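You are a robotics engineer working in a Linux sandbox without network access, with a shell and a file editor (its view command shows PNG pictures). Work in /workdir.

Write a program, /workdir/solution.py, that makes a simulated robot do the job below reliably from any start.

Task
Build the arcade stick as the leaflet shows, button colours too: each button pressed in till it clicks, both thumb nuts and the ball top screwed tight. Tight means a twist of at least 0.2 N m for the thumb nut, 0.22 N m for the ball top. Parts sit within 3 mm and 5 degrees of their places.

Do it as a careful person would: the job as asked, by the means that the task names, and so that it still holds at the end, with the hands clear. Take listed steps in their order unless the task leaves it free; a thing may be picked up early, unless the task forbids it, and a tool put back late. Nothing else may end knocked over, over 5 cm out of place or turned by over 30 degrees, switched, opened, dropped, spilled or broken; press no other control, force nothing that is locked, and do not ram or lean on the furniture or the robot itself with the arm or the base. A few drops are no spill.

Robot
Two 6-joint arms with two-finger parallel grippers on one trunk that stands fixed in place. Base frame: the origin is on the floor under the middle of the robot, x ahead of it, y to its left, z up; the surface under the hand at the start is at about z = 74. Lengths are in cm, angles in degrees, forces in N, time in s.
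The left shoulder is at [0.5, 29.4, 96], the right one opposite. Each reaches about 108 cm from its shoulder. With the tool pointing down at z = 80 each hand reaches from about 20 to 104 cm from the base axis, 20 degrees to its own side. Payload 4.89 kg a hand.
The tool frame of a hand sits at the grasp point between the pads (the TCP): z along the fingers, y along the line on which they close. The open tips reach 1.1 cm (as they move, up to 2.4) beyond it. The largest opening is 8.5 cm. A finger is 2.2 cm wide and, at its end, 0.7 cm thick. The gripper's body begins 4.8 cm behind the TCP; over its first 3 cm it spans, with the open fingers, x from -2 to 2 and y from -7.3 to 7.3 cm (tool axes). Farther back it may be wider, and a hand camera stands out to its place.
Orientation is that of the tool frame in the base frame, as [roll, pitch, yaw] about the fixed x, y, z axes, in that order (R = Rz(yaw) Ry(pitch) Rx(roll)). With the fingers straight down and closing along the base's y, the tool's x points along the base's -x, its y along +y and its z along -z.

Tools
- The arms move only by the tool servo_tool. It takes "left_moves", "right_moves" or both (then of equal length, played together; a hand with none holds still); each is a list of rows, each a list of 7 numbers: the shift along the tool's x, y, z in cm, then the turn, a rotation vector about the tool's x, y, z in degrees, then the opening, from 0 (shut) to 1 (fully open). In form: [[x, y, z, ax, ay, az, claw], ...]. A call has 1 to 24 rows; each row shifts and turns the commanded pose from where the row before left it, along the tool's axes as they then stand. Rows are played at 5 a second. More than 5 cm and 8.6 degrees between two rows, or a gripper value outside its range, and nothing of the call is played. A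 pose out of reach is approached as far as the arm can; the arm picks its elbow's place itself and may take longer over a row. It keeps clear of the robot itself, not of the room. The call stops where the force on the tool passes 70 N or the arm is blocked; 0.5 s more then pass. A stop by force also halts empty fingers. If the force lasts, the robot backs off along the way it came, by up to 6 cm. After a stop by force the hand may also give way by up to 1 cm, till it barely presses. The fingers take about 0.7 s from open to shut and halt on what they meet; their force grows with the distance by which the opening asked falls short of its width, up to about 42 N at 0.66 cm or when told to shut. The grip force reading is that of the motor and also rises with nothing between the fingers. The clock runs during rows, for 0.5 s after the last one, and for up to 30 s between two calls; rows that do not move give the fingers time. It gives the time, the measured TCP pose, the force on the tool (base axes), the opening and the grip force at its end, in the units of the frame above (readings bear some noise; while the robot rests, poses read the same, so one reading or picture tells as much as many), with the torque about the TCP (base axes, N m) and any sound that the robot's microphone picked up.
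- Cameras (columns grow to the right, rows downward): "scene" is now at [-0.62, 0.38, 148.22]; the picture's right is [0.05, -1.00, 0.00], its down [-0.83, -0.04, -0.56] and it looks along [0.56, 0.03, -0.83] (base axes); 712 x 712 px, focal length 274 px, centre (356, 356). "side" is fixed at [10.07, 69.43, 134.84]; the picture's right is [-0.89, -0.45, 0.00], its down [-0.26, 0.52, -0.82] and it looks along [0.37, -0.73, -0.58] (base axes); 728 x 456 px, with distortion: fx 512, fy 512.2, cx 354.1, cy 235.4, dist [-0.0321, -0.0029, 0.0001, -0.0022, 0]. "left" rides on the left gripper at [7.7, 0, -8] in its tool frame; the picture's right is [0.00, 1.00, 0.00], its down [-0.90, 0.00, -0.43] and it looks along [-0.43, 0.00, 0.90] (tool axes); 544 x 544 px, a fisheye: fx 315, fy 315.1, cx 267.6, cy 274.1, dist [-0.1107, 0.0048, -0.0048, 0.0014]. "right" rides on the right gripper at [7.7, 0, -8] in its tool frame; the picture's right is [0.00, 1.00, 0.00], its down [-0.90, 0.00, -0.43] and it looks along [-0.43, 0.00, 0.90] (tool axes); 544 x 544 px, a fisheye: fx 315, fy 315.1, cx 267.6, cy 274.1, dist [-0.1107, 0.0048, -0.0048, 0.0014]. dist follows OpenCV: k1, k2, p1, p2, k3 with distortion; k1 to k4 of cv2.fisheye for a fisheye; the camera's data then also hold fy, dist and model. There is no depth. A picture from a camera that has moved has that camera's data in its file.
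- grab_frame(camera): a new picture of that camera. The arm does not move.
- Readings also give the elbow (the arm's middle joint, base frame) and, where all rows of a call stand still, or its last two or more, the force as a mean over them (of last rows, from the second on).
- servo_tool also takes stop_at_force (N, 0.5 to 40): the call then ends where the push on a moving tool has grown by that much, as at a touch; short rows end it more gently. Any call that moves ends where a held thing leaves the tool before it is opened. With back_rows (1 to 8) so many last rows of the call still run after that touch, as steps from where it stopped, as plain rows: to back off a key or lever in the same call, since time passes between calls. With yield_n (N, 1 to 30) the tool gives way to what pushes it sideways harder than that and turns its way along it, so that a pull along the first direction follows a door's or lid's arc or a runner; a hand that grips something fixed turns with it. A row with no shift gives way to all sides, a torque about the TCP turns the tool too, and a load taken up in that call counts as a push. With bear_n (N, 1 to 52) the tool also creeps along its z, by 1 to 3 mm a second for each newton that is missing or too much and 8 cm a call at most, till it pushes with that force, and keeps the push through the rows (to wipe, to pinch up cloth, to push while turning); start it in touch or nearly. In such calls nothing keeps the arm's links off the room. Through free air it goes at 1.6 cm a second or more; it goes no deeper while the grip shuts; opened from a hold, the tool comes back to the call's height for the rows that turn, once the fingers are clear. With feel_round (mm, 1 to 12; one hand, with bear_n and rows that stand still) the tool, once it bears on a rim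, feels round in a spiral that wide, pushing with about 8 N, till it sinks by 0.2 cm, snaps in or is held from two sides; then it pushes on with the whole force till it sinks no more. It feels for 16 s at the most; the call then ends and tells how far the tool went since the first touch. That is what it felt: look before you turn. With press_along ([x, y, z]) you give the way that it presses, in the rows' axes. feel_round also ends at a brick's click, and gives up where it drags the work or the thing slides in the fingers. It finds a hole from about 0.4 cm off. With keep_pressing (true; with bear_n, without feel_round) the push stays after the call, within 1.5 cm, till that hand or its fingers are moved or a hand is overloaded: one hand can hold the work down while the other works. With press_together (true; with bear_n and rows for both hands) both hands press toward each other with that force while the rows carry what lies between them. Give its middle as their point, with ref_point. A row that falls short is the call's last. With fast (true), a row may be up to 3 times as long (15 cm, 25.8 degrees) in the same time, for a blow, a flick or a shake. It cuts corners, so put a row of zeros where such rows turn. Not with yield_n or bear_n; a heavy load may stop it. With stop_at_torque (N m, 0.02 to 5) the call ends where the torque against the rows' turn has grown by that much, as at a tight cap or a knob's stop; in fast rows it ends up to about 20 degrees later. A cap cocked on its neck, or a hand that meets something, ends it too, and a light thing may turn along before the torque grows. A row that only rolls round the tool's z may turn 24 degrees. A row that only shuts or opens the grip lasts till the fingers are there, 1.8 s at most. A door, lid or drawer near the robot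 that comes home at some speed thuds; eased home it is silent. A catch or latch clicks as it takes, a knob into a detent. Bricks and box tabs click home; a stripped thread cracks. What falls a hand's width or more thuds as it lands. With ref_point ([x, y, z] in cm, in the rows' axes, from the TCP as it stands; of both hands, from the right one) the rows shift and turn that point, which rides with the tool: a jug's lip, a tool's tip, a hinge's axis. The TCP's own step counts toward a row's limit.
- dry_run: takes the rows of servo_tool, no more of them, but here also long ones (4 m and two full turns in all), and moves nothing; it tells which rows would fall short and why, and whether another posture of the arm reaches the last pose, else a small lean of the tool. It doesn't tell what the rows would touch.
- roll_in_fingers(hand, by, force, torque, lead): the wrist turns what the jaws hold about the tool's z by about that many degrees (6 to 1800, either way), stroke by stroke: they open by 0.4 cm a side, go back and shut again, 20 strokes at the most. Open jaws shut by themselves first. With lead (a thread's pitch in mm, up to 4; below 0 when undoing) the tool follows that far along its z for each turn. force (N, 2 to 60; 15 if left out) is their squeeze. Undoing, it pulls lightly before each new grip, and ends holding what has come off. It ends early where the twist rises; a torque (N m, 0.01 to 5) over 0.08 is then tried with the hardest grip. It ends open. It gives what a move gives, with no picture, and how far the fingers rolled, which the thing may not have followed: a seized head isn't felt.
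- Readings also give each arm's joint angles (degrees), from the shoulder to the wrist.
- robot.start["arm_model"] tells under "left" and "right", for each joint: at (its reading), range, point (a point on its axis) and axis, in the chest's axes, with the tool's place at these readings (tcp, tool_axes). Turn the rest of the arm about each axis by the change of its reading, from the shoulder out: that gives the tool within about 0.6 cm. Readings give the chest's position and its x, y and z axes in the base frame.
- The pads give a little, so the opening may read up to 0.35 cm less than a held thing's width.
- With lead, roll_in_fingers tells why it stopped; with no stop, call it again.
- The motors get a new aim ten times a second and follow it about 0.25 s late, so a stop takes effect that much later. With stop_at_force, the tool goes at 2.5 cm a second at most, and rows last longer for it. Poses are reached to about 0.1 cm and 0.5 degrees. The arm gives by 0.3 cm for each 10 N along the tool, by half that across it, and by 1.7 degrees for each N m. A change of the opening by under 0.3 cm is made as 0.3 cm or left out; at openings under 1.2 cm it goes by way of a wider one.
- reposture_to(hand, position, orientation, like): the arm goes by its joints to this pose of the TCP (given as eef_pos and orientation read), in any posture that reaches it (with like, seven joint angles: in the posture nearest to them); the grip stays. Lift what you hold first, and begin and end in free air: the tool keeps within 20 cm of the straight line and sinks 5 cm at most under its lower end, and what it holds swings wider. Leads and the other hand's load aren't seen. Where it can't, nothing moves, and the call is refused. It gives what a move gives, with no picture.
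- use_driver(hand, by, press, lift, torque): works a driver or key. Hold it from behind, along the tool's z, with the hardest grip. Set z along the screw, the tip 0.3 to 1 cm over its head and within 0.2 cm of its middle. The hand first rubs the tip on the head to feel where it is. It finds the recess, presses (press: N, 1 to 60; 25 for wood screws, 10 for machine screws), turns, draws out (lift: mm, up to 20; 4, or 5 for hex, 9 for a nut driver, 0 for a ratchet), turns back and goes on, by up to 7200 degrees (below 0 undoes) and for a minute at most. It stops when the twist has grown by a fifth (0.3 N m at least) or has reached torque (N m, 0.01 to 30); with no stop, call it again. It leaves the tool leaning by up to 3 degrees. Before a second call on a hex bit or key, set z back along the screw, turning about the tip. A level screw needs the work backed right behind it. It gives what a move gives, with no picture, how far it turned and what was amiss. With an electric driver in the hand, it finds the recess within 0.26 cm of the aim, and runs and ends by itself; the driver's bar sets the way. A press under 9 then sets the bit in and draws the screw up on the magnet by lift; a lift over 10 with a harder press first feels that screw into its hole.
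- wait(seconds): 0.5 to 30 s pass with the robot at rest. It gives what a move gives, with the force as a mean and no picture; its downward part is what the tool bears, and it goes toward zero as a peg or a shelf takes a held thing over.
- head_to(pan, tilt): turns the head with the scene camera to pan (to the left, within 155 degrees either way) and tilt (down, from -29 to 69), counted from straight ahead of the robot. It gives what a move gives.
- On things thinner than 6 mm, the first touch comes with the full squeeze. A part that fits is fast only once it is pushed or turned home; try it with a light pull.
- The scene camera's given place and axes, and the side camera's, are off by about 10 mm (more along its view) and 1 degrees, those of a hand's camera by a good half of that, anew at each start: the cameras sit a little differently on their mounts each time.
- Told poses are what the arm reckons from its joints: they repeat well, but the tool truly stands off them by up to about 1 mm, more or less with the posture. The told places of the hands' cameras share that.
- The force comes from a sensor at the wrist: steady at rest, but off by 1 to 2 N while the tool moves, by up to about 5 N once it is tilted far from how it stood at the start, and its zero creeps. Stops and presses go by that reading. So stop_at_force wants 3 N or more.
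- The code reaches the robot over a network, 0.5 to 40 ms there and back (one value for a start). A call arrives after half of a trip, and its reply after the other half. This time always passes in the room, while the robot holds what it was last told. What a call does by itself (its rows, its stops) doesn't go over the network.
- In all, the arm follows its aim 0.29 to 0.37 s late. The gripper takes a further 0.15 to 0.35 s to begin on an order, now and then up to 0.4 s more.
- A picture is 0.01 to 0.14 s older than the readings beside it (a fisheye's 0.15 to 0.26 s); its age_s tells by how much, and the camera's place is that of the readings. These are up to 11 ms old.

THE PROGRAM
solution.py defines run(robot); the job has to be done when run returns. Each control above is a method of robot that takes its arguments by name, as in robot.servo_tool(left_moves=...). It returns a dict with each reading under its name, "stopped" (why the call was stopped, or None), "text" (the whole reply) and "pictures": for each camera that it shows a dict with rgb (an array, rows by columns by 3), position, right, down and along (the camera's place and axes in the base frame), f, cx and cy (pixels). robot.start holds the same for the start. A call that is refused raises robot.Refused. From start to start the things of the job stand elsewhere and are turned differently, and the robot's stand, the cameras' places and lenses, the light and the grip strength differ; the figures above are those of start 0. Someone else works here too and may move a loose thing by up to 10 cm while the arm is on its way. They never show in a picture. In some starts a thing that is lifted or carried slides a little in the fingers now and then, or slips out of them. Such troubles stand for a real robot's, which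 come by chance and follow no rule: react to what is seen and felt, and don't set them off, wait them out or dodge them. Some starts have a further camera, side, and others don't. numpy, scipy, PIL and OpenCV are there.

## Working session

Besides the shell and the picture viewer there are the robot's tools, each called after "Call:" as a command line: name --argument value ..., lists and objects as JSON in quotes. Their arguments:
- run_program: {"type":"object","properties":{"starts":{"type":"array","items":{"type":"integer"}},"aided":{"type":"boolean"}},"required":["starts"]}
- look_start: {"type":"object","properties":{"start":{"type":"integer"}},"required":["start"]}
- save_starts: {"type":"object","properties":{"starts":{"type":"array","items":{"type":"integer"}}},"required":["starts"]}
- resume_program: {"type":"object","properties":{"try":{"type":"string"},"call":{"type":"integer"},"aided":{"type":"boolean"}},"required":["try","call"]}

Start 0 reads:
t: 0.0
left_eef_pos: [55.77, 5.61, 108.82]
left_orientation: [180.0, 0.0, -180.0]
left_contact_force: [0.0, 0.0, 0.0]
left_torque: [0.0, 0.0, 0.0]
left_finger_gap: 8.51
left_finger_force: 0.0
left_joint angles: [23.6, 15.3, 0.0, 80.6, 95.8, 90.0, 23.6]
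left_elbow: [16.0, 36.91, 137.01]
right_eef_pos: [52.66, -31.95, 103.67]
right_orientation: [-179.8, 0.2, -179.8]
right_contact_force: [0.0, 0.0, 0.0]
right_torque: [0.0, 0.0, 0.0]
right_finger_gap: 8.51
right_finger_force: 0.1
right_joint angles: [-4.1, -2.7, 0.0, 108.4, 106.0, 90.2, -4.2]
right_elbow: [3.99, -41.2, 138.5]
chest position: [0.0, 0.01, 95.99]
chest axes: [[1.0, 0.0, 0.0], [0.0, 1.0, 0.0], [0.0, 0.0, 1.0]]
head pan, tilt: [2.7, 55.7]
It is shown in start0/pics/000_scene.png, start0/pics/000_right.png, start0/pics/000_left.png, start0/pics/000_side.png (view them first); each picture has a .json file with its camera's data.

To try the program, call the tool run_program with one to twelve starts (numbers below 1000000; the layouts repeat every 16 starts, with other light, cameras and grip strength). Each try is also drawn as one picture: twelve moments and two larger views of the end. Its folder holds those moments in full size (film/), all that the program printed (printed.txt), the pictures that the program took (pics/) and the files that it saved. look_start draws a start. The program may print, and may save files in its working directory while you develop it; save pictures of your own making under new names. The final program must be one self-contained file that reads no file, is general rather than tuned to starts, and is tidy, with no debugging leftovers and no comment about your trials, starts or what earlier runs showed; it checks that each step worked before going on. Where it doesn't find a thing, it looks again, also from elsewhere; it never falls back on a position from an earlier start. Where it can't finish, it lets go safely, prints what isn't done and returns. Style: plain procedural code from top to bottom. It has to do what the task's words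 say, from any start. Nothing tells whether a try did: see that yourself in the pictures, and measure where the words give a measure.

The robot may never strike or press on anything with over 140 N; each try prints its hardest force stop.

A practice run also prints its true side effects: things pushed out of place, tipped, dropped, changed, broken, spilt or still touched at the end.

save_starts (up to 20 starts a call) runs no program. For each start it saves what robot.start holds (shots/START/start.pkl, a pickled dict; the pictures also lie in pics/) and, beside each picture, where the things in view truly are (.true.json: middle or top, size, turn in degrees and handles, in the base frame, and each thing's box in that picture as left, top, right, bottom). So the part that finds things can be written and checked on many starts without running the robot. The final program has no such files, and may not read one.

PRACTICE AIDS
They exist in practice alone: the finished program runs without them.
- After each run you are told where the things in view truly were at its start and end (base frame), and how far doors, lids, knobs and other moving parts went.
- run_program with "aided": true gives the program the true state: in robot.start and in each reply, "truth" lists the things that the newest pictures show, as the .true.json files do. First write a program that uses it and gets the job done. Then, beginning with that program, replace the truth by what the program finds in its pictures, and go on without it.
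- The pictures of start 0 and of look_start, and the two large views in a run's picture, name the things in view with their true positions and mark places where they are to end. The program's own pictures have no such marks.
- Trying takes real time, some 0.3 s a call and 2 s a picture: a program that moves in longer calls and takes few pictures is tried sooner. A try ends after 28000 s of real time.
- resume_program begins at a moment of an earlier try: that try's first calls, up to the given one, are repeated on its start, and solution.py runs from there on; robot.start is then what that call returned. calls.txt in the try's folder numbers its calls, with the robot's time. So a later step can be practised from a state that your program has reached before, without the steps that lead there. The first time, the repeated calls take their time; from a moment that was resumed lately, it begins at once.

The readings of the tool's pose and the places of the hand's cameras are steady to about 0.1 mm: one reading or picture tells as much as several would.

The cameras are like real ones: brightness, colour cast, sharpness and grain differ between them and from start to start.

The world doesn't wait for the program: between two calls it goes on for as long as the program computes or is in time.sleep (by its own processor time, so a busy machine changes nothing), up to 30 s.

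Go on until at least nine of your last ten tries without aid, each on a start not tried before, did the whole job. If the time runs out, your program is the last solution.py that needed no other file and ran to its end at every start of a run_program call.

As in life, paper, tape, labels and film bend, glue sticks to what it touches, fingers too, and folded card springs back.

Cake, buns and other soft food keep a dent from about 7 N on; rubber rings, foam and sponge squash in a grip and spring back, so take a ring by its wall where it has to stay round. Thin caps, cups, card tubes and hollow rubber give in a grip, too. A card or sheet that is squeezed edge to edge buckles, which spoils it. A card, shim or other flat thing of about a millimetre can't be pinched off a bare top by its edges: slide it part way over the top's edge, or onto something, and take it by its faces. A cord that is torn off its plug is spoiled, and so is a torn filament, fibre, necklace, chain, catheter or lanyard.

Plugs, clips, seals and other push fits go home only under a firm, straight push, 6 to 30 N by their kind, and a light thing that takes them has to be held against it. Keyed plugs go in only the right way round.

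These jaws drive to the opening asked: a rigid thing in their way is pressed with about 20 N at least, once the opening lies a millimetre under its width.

```bash
cd /workdir; ls -laR . | head -50; cat start0/pics/*.json | head -200; nproc; free -g; python3 -c "import cv2, scipy, numpy; print(cv2.__version__, scipy.__version__, numpy.__version__)"
```

```text
.:
total 16
drwxr-xr-x  4 agent agent 4096 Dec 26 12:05 .
drwxr-xr-x 22 root  root  4096 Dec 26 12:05 ..
drwxr-xr-x  2 agent agent 4096 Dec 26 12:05 pics
drwxr-xr-x  3 agent agent 4096 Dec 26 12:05 start0

./pics:
total 8
drwxr-xr-x 2 agent agent 4096 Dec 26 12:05 .
drwxr-xr-x 4 agent agent 4096 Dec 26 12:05 ..

./start0:
total 12
drwxr-xr-x 3 agent agent 4096 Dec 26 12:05 .
drwxr-xr-x 4 agent agent 4096 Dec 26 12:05 ..
drwxr-xr-x 2 agent agent 4096 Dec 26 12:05 pics

./start0/pics:
total 2180
drwxr-xr-x 2 agent agent   4096 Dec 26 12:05 .
drwxr-xr-x 3 agent agent   4096 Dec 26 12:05 ..
-rw-r--r-- 1 agent agent    269 Jan  1  1970 000_left.json
-rw-r--r-- 1 agent agent 447592 Jan  1  1970 000_left.png
-rw-r--r-- 1 agent agent    273 Jan  1  1970 000_right.json
-rw-r--r-- 1 agent agent 477211 Jan  1  1970 000_right.png
-rw-r--r-- 1 agent agent    194 Jan  1  1970 000_scene.json
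-rw-r--r-- 1 agent agent 783087 Jan  1  1970 000_scene.png
-rw-r--r-- 1 agent agent    276 Jan  1  1970 000_side.json
-rw-r--r-- 1 agent agent 487690 Jan  1  1970 000_side.png
{"position": [48.15, 5.58, 116.83], "right": [-0.0006, 1.0, -0.0005], "down": [0.902, 0.0007, 0.4318], "along": [0.4318, -0.0001, -0.902], "f": 315.0, "cx": 267.6, "cy": 274.1, "fy": 315.1, "dist": [-0.1107, 0.0048, -0.0048, 0.0014], "model": "fisheye", "age_s": 0.219}{"position": [44.94, -31.98, 111.72], "right": [-0.0035, 1.0, -0.0038], "down": [0.9002, 0.0048, 0.4356], "along": [0.4356, -0.0018, -0.9002], "f": 315.0, "cx": 267.6, "cy": 274.1, "fy": 315.1, "dist": [-0.1107, 0.0048, -0.0048, 0.0014], "model": "fisheye", "age_s": 0.192}{"position": [-0.62, 0.38, 148.22], "right": [0.0472, -0.9989, 0.0], "down": [-0.8252, -0.039, -0.5634], "along": [0.5628, 0.0266, -0.8262], "f": 273.6, "cx": 356.0, "cy": 356.0, "age_s": 0.054}{"position": [10.07, 69.43, 134.84], "right": [-0.8912, -0.4536, 0.0], "down": [-0.2624, 0.5156, -0.8156], "along": [0.3699, -0.7269, -0.5786], "f": 512.0, "cx": 354.1, "cy": 235.4, "fy": 512.2, "dist": [-0.0321, -0.0029, 0.0001, -0.0022, 0], "model": "radial", "age_s": 0.03}2
               total        used        free      shared  buff/cache   available
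Mem:               3           0           3           0           0           3
Swap:              0           0           0
4.12.0 1.16.1 2.3.5
```

View /workdir/start0/pics/000_scene.png

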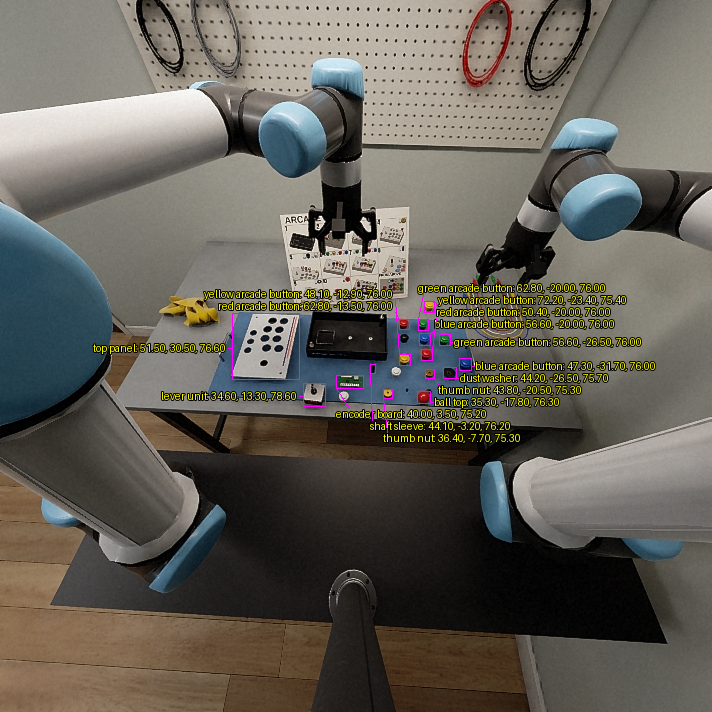

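View /workdir/start0/pics/000_right.png

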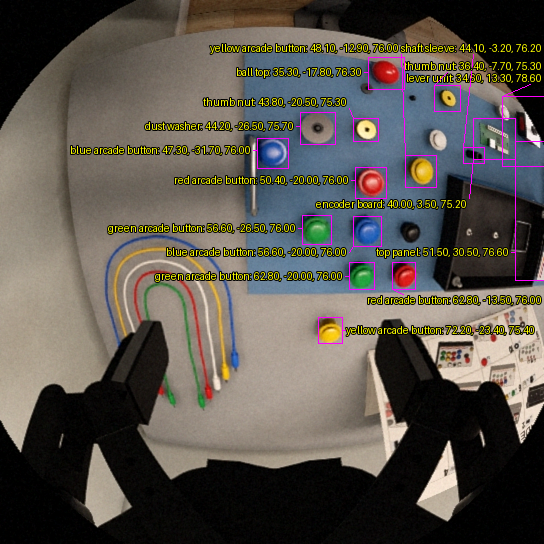

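View /workdir/start0/pics/000_left.png

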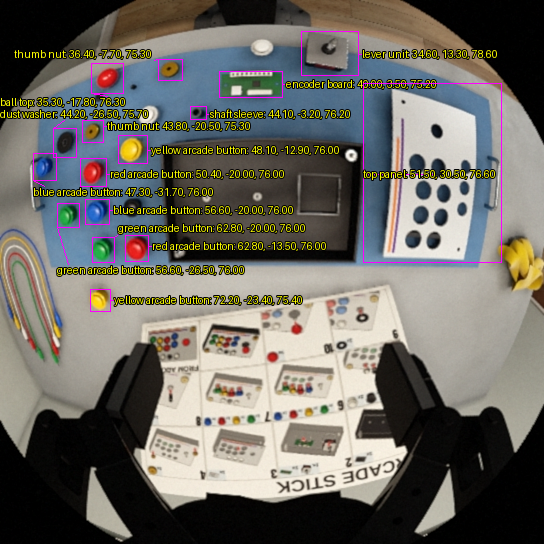

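View /workdir/start0/pics/000_side.png

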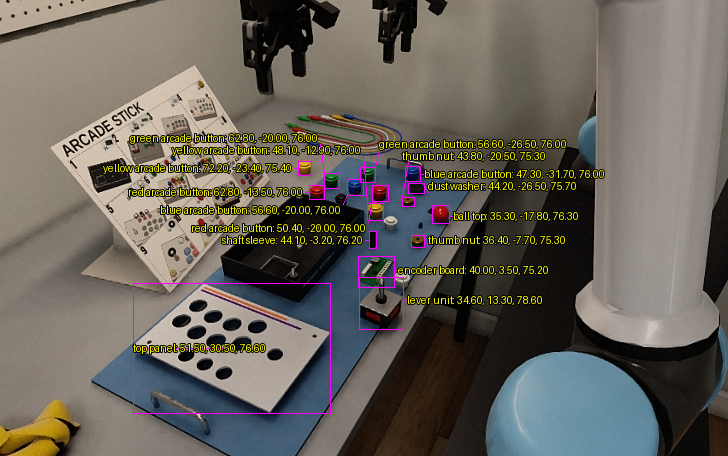

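Call:
save_starts --starts '[0,1,2,3,4,5,6,7,8,9,10,11,12,13,14,15]'

```text
shots/0: start.pkl, pics/000_scene.true.json, pics/000_right.true.json, pics/000_left.true.json, pics/000_side.true.json
shots/1: start.pkl, pics/000_scene.true.json, pics/000_right.true.json, pics/000_left.true.json, pics/000_side.true.json
shots/2: start.pkl, pics/000_scene.true.json, pics/000_right.true.json, pics/000_left.true.json, pics/000_side.true.json
shots/3: start.pkl, pics/000_scene.true.json, pics/000_right.true.json, pics/000_left.true.json, pics/000_side.true.json
shots/4: start.pkl, pics/000_scene.true.json, pics/000_right.true.json, pics/000_left.true.json, pics/000_side.true.json
shots/5: start.pkl, pics/000_scene.true.json, pics/000_right.true.json, pics/000_left.true.json, pics/000_side.true.json
shots/6: start.pkl, pics/000_scene.true.json, pics/000_right.true.json, pics/000_left.true.json, pics/000_side.true.json
shots/7: start.pkl, pics/000_scene.true.json, pics/000_right.true.json, pics/000_left.true.json, pics/000_side.true.json
shots/8: start.pkl, pics/000_scene.true.json, pics/000_right.true.json, pics/000_left.true.json, pics/000_side.true.json
shots/9: start.pkl, pics/000_scene.true.json, pics/000_right.true.json, pics/000_left.true.json, pics/000_side.true.json
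shots/10: start.pkl, pics/000_scene.true.json, pics/000_right.true.json, pics/000_left.true.json, pics/000_side.true.json
shots/11: start.pkl, pics/000_scene.true.json, pics/000_right.true.json, pics/000_left.true.json, pics/000_side.true.json
shots/12: start.pkl, pics/000_scene.true.json, pics/000_right.true.json, pics/000_left.true.json, pics/000_side.true.json
shots/13: start.pkl, pics/000_scene.true.json, pics/000_right.true.json, pics/000_left.true.json, pics/000_side.true.json
shots/14: start.pkl, pics/000_scene.true.json, pics/000_right.true.json, pics/000_left.true.json, pics/000_side.true.json
shots/15: start.pkl, pics/000_scene.true.json, pics/000_right.true.json, pics/000_left.true.json, pics/000_side.true.json
```

```bash
cd /workdir; ls shots/0 shots/0/pics shots/1/pics; cat shots/0/pics/000_scene.true.json; echo; python3 -c "
import pickle
d=pickle.load(open('shots/0/start.pkl','rb'))
for k,v in d.items():
    if k=='pictures':
        for c,p in v.items(): print(c,{a:(b.shape if hasattr(b,'shape') else b) for a,b in p.items()})
    else: print(k,repr(v))
"
```

```text
shots/0:
pics
start.pkl

shots/0/pics:
000_left.json
000_left.png
000_left.true.json
000_right.json
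000_right.png
000_right.true.json
000_scene.json
000_scene.png
000_scene.true.json
000_side.json
000_side.png
000_side.true.json

shots/1/pics:
000_left.json
000_left.png
000_left.true.json
000_right.json
000_right.png
000_right.true.json
000_scene.json
000_scene.png
000_scene.true.json
000_side.json
000_side.png
000_side.true.json
{"time_s": 0.0, "things": [{"name": "encoder board", "centre": [40.0, 3.5, 75.2], "size": [8.0, 3.6, 1.2], "yaw": -90.0, "tilt": 0, "foot_top_z": [74.6, 75.8], "box": [336, 375, 363, 388]}, {"name": "lever unit", "centre": [34.6, 13.3, 78.6], "size": [5.3, 5.3, 8.1], "yaw": -5.0, "tilt": 0, "foot_top_z": [74.6, 82.7], "box": [303, 383, 325, 406]}, {"name": "top panel", "centre": [51.5, 30.5, 76.6], "size": [25.0, 16.0, 0.4], "yaw": 0.0, "tilt": 0, "foot_top_z": [76.4, 76.8], "box": [232, 313, 299, 379]}, {"name": "shaft sleeve", "centre": [44.1, -3.2, 76.2], "size": [1.3, 1.2, 3.2], "yaw": 37.0, "tilt": 0, "foot_top_z": [74.6, 77.7], "box": [370, 364, 375, 373]}, {"name": "dust washer", "centre": [44.2, -26.5, 75.7], "size": [3.8, 3.6, 0.2], "yaw": -90.0, "tilt": 0, "foot_top_z": [75.6, 75.8], "box": [443, 367, 456, 378]}, {"name": "thumb nut", "centre": [43.8, -20.5, 75.3], "size": [2.6, 2.5, 1.4], "yaw": -55.0, "tilt": 0, "foot_top_z": [74.6, 75.9], "box": [425, 369, 434, 378]}, {"name": "thumb nut", "centre": [36.4, -7.7, 75.3], "size": [2.6, 2.5, 1.4], "yaw": -123.0, "tilt": 0, "foot_top_z": [74.6, 75.9], "box": [383, 389, 392, 398]}, {"name": "ball top", "centre": [35.3, -17.8, 76.3], "size": [3.5, 3.5, 3.4], "yaw": -64.0, "tilt": 0, "foot_top_z": [74.6, 78.0], "box": [417, 391, 430, 403]}, {"name": "blue arcade button", "centre": [56.6, -20.0, 76.0], "size": [3.4, 3.4, 2.8], "yaw": -90.0, "tilt": 0, "foot_top_z": [74.6, 77.4], "box": [419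, 333, 430, 345]}, {"name": "blue arcade button", "centre": [47.3, -31.7, 76.0], "size": [3.4, 3.4, 2.8], "yaw": 79.0, "tilt": 0, "foot_top_z": [74.6, 77.4], "box": [459, 358, 471, 370]}, {"name": "red arcade button", "centre": [62.8, -13.5, 76.0], "size": [3.4, 3.4, 2.8], "yaw": -90.0, "tilt": 0, "foot_top_z": [74.6, 77.4], "box": [399, 319, 409, 329]}, {"name": "red arcade button", "centre": [50.4, -20.0, 76.0], "size": [3.4, 3.4, 2.8], "yaw": -90.0, "tilt": 0, "foot_top_z": [74.6, 77.4], "box": [421, 349, 432, 360]}, {"name": "yellow arcade button", "centre": [72.2, -23.4, 75.4], "size": [3.4, 3.4, 2.8], "yaw": -12.0, "tilt": 0, "foot_top_z": [74.0, 76.9], "box": [424, 301, 434, 312]}, {"name": "yellow arcade button", "centre": [48.1, -12.9, 76.0], "size": [3.4, 3.4, 2.8], "yaw": -173.0, "tilt": 0, "foot_top_z": [74.6, 77.4], "box": [399, 354, 410, 365]}, {"name": "green arcade button", "centre": [56.6, -26.5, 76.0], "size": [3.4, 3.4, 2.8], "yaw": -90.0, "tilt": 0, "foot_top_z": [74.6, 77.4], "box": [439, 334, 450, 345]}, {"name": "green arcade button", "centre": [62.8, -20.0, 76.0], "size": [3.4, 3.4, 2.8], "yaw": -90.0, "tilt": 0, "foot_top_z": [74.6, 77.4], "box": [418, 319, 428, 330]}]}
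stopped None
text 't: 0.0\nleft_eef_pos: [55.77, 5.61, 108.82]\nleft_orientation: [180.0, 0.0, -180.0]\nleft_contact_force: [0.0, 0.0, 0.0]\nleft_torque: [0.0, 0.0, 0.0]\nleft_finger_gap: 8.51\nleft_finger_force: 0.0\nleft_joint angles: [23.6, 15.3, 0.0, 80.6, 95.8, 90.0, 23.6]\nleft_elbow: [16.0, 36.91, 137.01]\nright_eef_pos: [52.66, -31.95, 103.67]\nright_orientation: [-179.8, 0.2, -179.8]\nright_contact_force: [0.0, 0.0, 0.0]\nright_torque: [0.0, 0.0, 0.0]\nright_finger_gap: 8.51\nright_finger_force: 0.1\nright_joint angles: [-4.1, -2.7, 0.0, 108.4, 106.0, 90.2, -4.2]\nright_elbow: [3.99, -41.2, 138.5]\nchest position: [0.0, 0.01, 95.99]\nchest axes: [[1.0, 0.0, 0.0], [0.0, 1.0, 0.0], [0.0, 0.0, 1.0]]\nhead pan, tilt: [2.7, 55.7]'
t 0.0
left_eef_pos [55.77, 5.61, 108.82]
left_orientation [180.0, 0.0, -180.0]
left_contact_force [0.0, 0.0, 0.0]
left_torque [0.0, 0.0, 0.0]
left_finger_gap 8.51
left_finger_force 0.0
left_joint angles [23.6, 15.3, 0.0, 80.6, 95.8, 90.0, 23.6]
left_elbow [16.0, 36.91, 137.01]
right_eef_pos [52.66, -31.95, 103.67]
right_orientation [-179.8, 0.2, -179.8]
right_contact_force [0.0, 0.0, 0.0]
right_torque [0.0, 0.0, 0.0]
right_finger_gap 8.51
right_finger_force 0.1
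right_joint angles [-4.1, -2.7, 0.0, 108.4, 106.0, 90.2, -4.2]
right_elbow [3.99, -41.2, 138.5]
chest position [0.0, 0.01, 95.99]
chest axes [[1.0, 0.0, 0.0], [0.0, 1.0, 0.0], [0.0, 0.0, 1.0]]
head pan, tilt [2.7, 55.7]
scene {'position': (3,), 'right': (3,), 'down': (3,), 'along': (3,), 'f': 273.6, 'cx': 356.0, 'cy': 356.0, 'age_s': 0.054, 'rgb': (712, 712, 3)}
right {'position': (3,), 'right': (3,), 'down': (3,), 'along': (3,), 'f': 315.0, 'cx': 267.6, 'cy': 274.1, 'fy': 315.1, 'dist': (4,), 'model': 'fisheye', 'age_s': 0.192, 'rgb': (544, 544, 3)}
left {'position': (3,), 'right': (3,), 'down': (3,), 'along': (3,), 'f': 315.0, 'cx': 267.6, 'cy': 274.1, 'fy': 315.1, 'dist': (4,), 'model': 'fisheye', 'age_s': 0.219, 'rgb': (544, 544, 3)}
side {'position': (3,), 'right': (3,), 'down': (3,), 'along': (3,), 'f': 512.0, 'cx': 354.1, 'cy': 235.4, 'fy': 512.2, 'dist': (5,), 'model': 'radial', 'age_s': 0.03, 'rgb': (456, 728, 3)}
arm_model {'left': {'at': [23.62, 15.25, 0.0, 80.57, 95.83, 90.01, 23.62], 'range': [[-170.0, 170.0], [-95.0, 112.0], [0.0, 0.0], [2.0, 164.0], [-66.0, 273.0], [-170.0, 170.0], [-175.0, 175.0]], 'point': [[6.0, 42.0, 0.0], [0.47, 29.36, 0.0], [0.47, 29.36, 0.0], [15.96, 36.88, 41.0], [51.69, 21.25, 37.03], [46.61, 9.62, 37.03], [55.77, 5.61, 27.03]], 'axis': [[0.0, 0.0, -1.0], [0.4007, 0.9162, 0.0], [0.0, 0.0, 0.0], [0.4007, 0.9162, 0.0], [-0.4007, -0.9162, 0.0], [0.9162, -0.4007, 0.0001], [-0.0002, -0.0002, 1.0]], 'slides': [False, False, False, False, False, False, False], 'tcp': [55.77, 5.61, 12.82], 'tool_axes': [[-1.0, 0.0, -0.0002], [0.0, 1.0, 0.0002], [0.0002, 0.0002, -1.0]]}, 'right': {'at': [-4.07, -2.71, 0.0, 108.44, 105.98, 90.15, -4.23], 'range': [[-170.0, 170.0], [-95.0, 112.0], [0.0, 0.0], [2.0, 164.0], [-66.0, 273.0], [-170.0, 170.0], [-175.0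, 175.0]], 'point': [[6.0, -42.0, 0.0], [6.98, -28.24, 0.0], [6.98, -28.24, 0.0], [4.05, -41.16, 42.45], [41.68, -43.84, 31.82], [42.58, -31.17, 31.82], [52.6, -31.91, 21.87]], 'axis': [[0.0, 0.0, 1.0], [0.071, 0.9975, 0.0], [0.0, 0.0, 0.0], [0.071, 0.9975, 0.0], [-0.071, -0.9975, 0.0], [-0.9975, 0.071, -0.0044], [0.0042, -0.003, -1.0]], 'slides': [False, False, False, False, False, False, False], 'tcp': [52.66, -31.95, 7.66], 'tool_axes': [[-1.0, -0.0027, -0.0042], [-0.0027, 1.0, -0.003], [0.0042, -0.003, -1.0]]}}
```

```bash
cd /workdir; mkdir -p tmp; cat > tmp/mont.py <<'E'
import pickle,numpy as np,cv2,os
ims=[]
for s in range(16):
    d=pickle.load(open(f'shots/{s}/start.pkl','rb'))
    im=d['pictures']['scene']['rgb'][170:470,110:610]
    ims.append(im)
    print(s,list(d['pictures']),d['left_eef_pos'],d['left_orientation'],d['right_eef_pos'],d['right_orientation'],d['head pan, tilt'],d['pictures']['scene']['position'],d['pictures']['scene']['f'],d['pictures']['scene']['rgb'].shape,d['pictures']['left']['f'],d['pictures']['left']['rgb'].shape, d['chest position'])
for k in range(2):
    m=np.vstack([np.hstack(ims[k*8+i*2:k*8+i*2+2]) for i in range(4)])
    cv2.imwrite(f'tmp/m{k}.png',cv2.resize(m[...,::-1],None,fx=1.4,fy=1.4,interpolation=cv2.INTER_CUBIC))
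E
python3 tmp/mont.py
```

```text
0 ['scene', 'right', 'left', 'side'] [55.77, 5.61, 108.82] [180.0, 0.0, -180.0] [52.66, -31.95, 103.67] [-179.8, 0.2, -179.8] [2.7, 55.7] [ -0.62   0.38 148.22] 273.6 (712, 712, 3) 315.0 (544, 544, 3) [0.0, 0.01, 95.99]
1 ['scene', 'right', 'left', 'side'] [55.98, 3.24, 104.34] [179.9, 0.0, -179.9] [49.58, -55.53, 101.99] [-180.0, 0.1, 180.0] [-2.3, 58.0] [ -0.92  -0.31 147.91] 287.4 (712, 712, 3) 315.0 (544, 544, 3) [0.01, 0.01, 95.99]
2 ['scene', 'right', 'left', 'side'] [55.63, 7.01, 106.54] [-180.0, 0.0, 179.8] [55.45, -29.09, 104.25] [-179.9, -0.1, 180.0] [1.2, 51.4] [-1.0000e-01  1.7000e-01  1.4885e+02] 306.4 (712, 712, 3) 315.0 (544, 544, 3) [-0.02, 0.0, 96.0]
3 ['scene', 'right', 'left', 'side'] [55.38, 8.61, 104.0] [180.0, 0.1, -180.0] [59.04, -43.75, 100.93] [-180.0, 0.0, 180.0] [4.0, 68.7] [ -2.47   0.43 146.62] 363.2 (712, 712, 3) 315.0 (544, 544, 3) [0.01, -0.0, 96.0]
4 ['scene', 'right', 'left', 'side'] [54.58, 12.8, 103.98] [-180.0, 0.0, 180.0] [61.92, -47.98, 109.35] [-180.0, 0.0, -180.0] [2.4, 52.9] [ -0.27   0.35 148.63] 354.0 (712, 712, 3) 315.0 (544, 544, 3) [0.01, 0.0, 95.99]
5 ['scene', 'right', 'left', 'side'] [65.45, 10.99, 101.13] [180.0, 0.0, 180.0] [62.89, -38.96, 99.57] [180.0, 0.0, 180.0] [10.4, 54.6] [ -0.61   1.47 148.37] 269.6 (712, 712, 3) 315.0 (544, 544, 3) [-0.0, -0.0, 96.01]
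6 ['scene', 'right', 'left', 'side'] [54.53, 12.63, 107.06] [-179.9, 0.0, -180.0] [44.29, -34.36, 106.28] [-180.0, 0.0, -180.0] [6.3, 55.5] [ -0.64   0.87 148.25] 329.7 (712, 712, 3) 315.0 (544, 544, 3) [-0.0, -0.0, 96.0]
7 ['scene', 'right', 'left', 'side'] [55.39, 8.42, 102.05] [180.0, 0.0, -179.9] [53.14, -33.68, 107.6] [-180.0, 0.0, -179.9] [13.9, 68.2] [ -2.56   1.49 146.67] 322.9 (712, 712, 3) 315.0 (544, 544, 3) [0.0, 0.01, 96.01]
8 ['scene', 'right', 'left', 'side'] [63.48, 16.92, 99.43] [180.0, 0.1, -179.9] [50.83, -37.17, 99.49] [180.0, 0.0, -180.0] [4.3, 54.9] [ -0.53   0.62 148.33] 298.6 (712, 712, 3) 315.0 (544, 544, 3) [-0.01, 0.01, 96.02]
9 ['scene', 'right', 'left', 'side'] [55.54, 7.39, 104.81] [-180.0, -0.1, -179.9] [53.31, -48.85, 109.51] [180.0, 0.1, 180.0] [3.0, 59.1] [ -1.08   0.4  147.76] 275.4 (712, 712, 3) 315.0 (544, 544, 3) [-0.0, 0.01, 95.99]
10 ['scene', 'right', 'left', 'side'] [53.5, 16.74, 108.98] [180.0, 0.0, -179.9] [61.87, -35.38, 100.14] [-180.0, 0.0, 180.0] [9.5, 68.0] [ -2.43   1.03 146.69] 322.8 (712, 712, 3) 315.0 (544, 544, 3) [0.0, -0.0, 96.01]
11 ['scene', 'right', 'left', 'side'] [55.07, 10.39, 104.74] [-180.0, 0.0, -180.0] [45.87, -32.22, 102.12] [180.0, 0.0, -180.0] [5.2, 58.0] [ -0.95   0.7  147.91] 368.0 (712, 712, 3) 315.0 (544, 544, 3) [-0.0, 0.02, 96.0]
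12 ['scene', 'right', 'left', 'side'] [54.75, 12.0, 107.27] [180.0, -0.1, 180.0] [57.66, -38.08, 108.37] [-179.9, 0.1, -179.9] [14.1, 59.9] [ -1.39   1.81 147.67] 351.8 (712, 712, 3) 315.0 (544, 544, 3) [0.01, 0.0, 96.0]
13 ['scene', 'right', 'left', 'side'] [54.92, 11.18, 105.95] [-180.0, 0.0, -180.0] [50.65, -32.46, 103.91] [180.0, 0.1, -180.0] [6.4, 67.4] [ -2.29   0.72 146.76] 330.4 (712, 712, 3) 315.0 (544, 544, 3) [-0.01, -0.01, 96.0]
14 ['scene', 'right', 'left', 'side'] [55.57, 7.3, 106.92] [-180.0, -0.1, -179.9] [46.51, -31.28, 108.25] [180.0, 0.0, -180.0] [5.3, 59.3] [ -1.13   0.7  147.74] 284.5 (712, 712, 3) 315.0 (544, 544, 3) [-0.0, 0.04, 96.0]
15 ['scene', 'right', 'left', 'side'] [54.86, 11.49, 104.65] [-180.0, 0.0, -179.9] [59.69, -37.14, 104.41] [-179.9, 0.0, -180.0] [7.8, 57.4] [ -0.89   1.06 147.97] 340.5 (712, 712, 3) 315.0 (544, 544, 3) [0.0, 0.01, 96.0]
```

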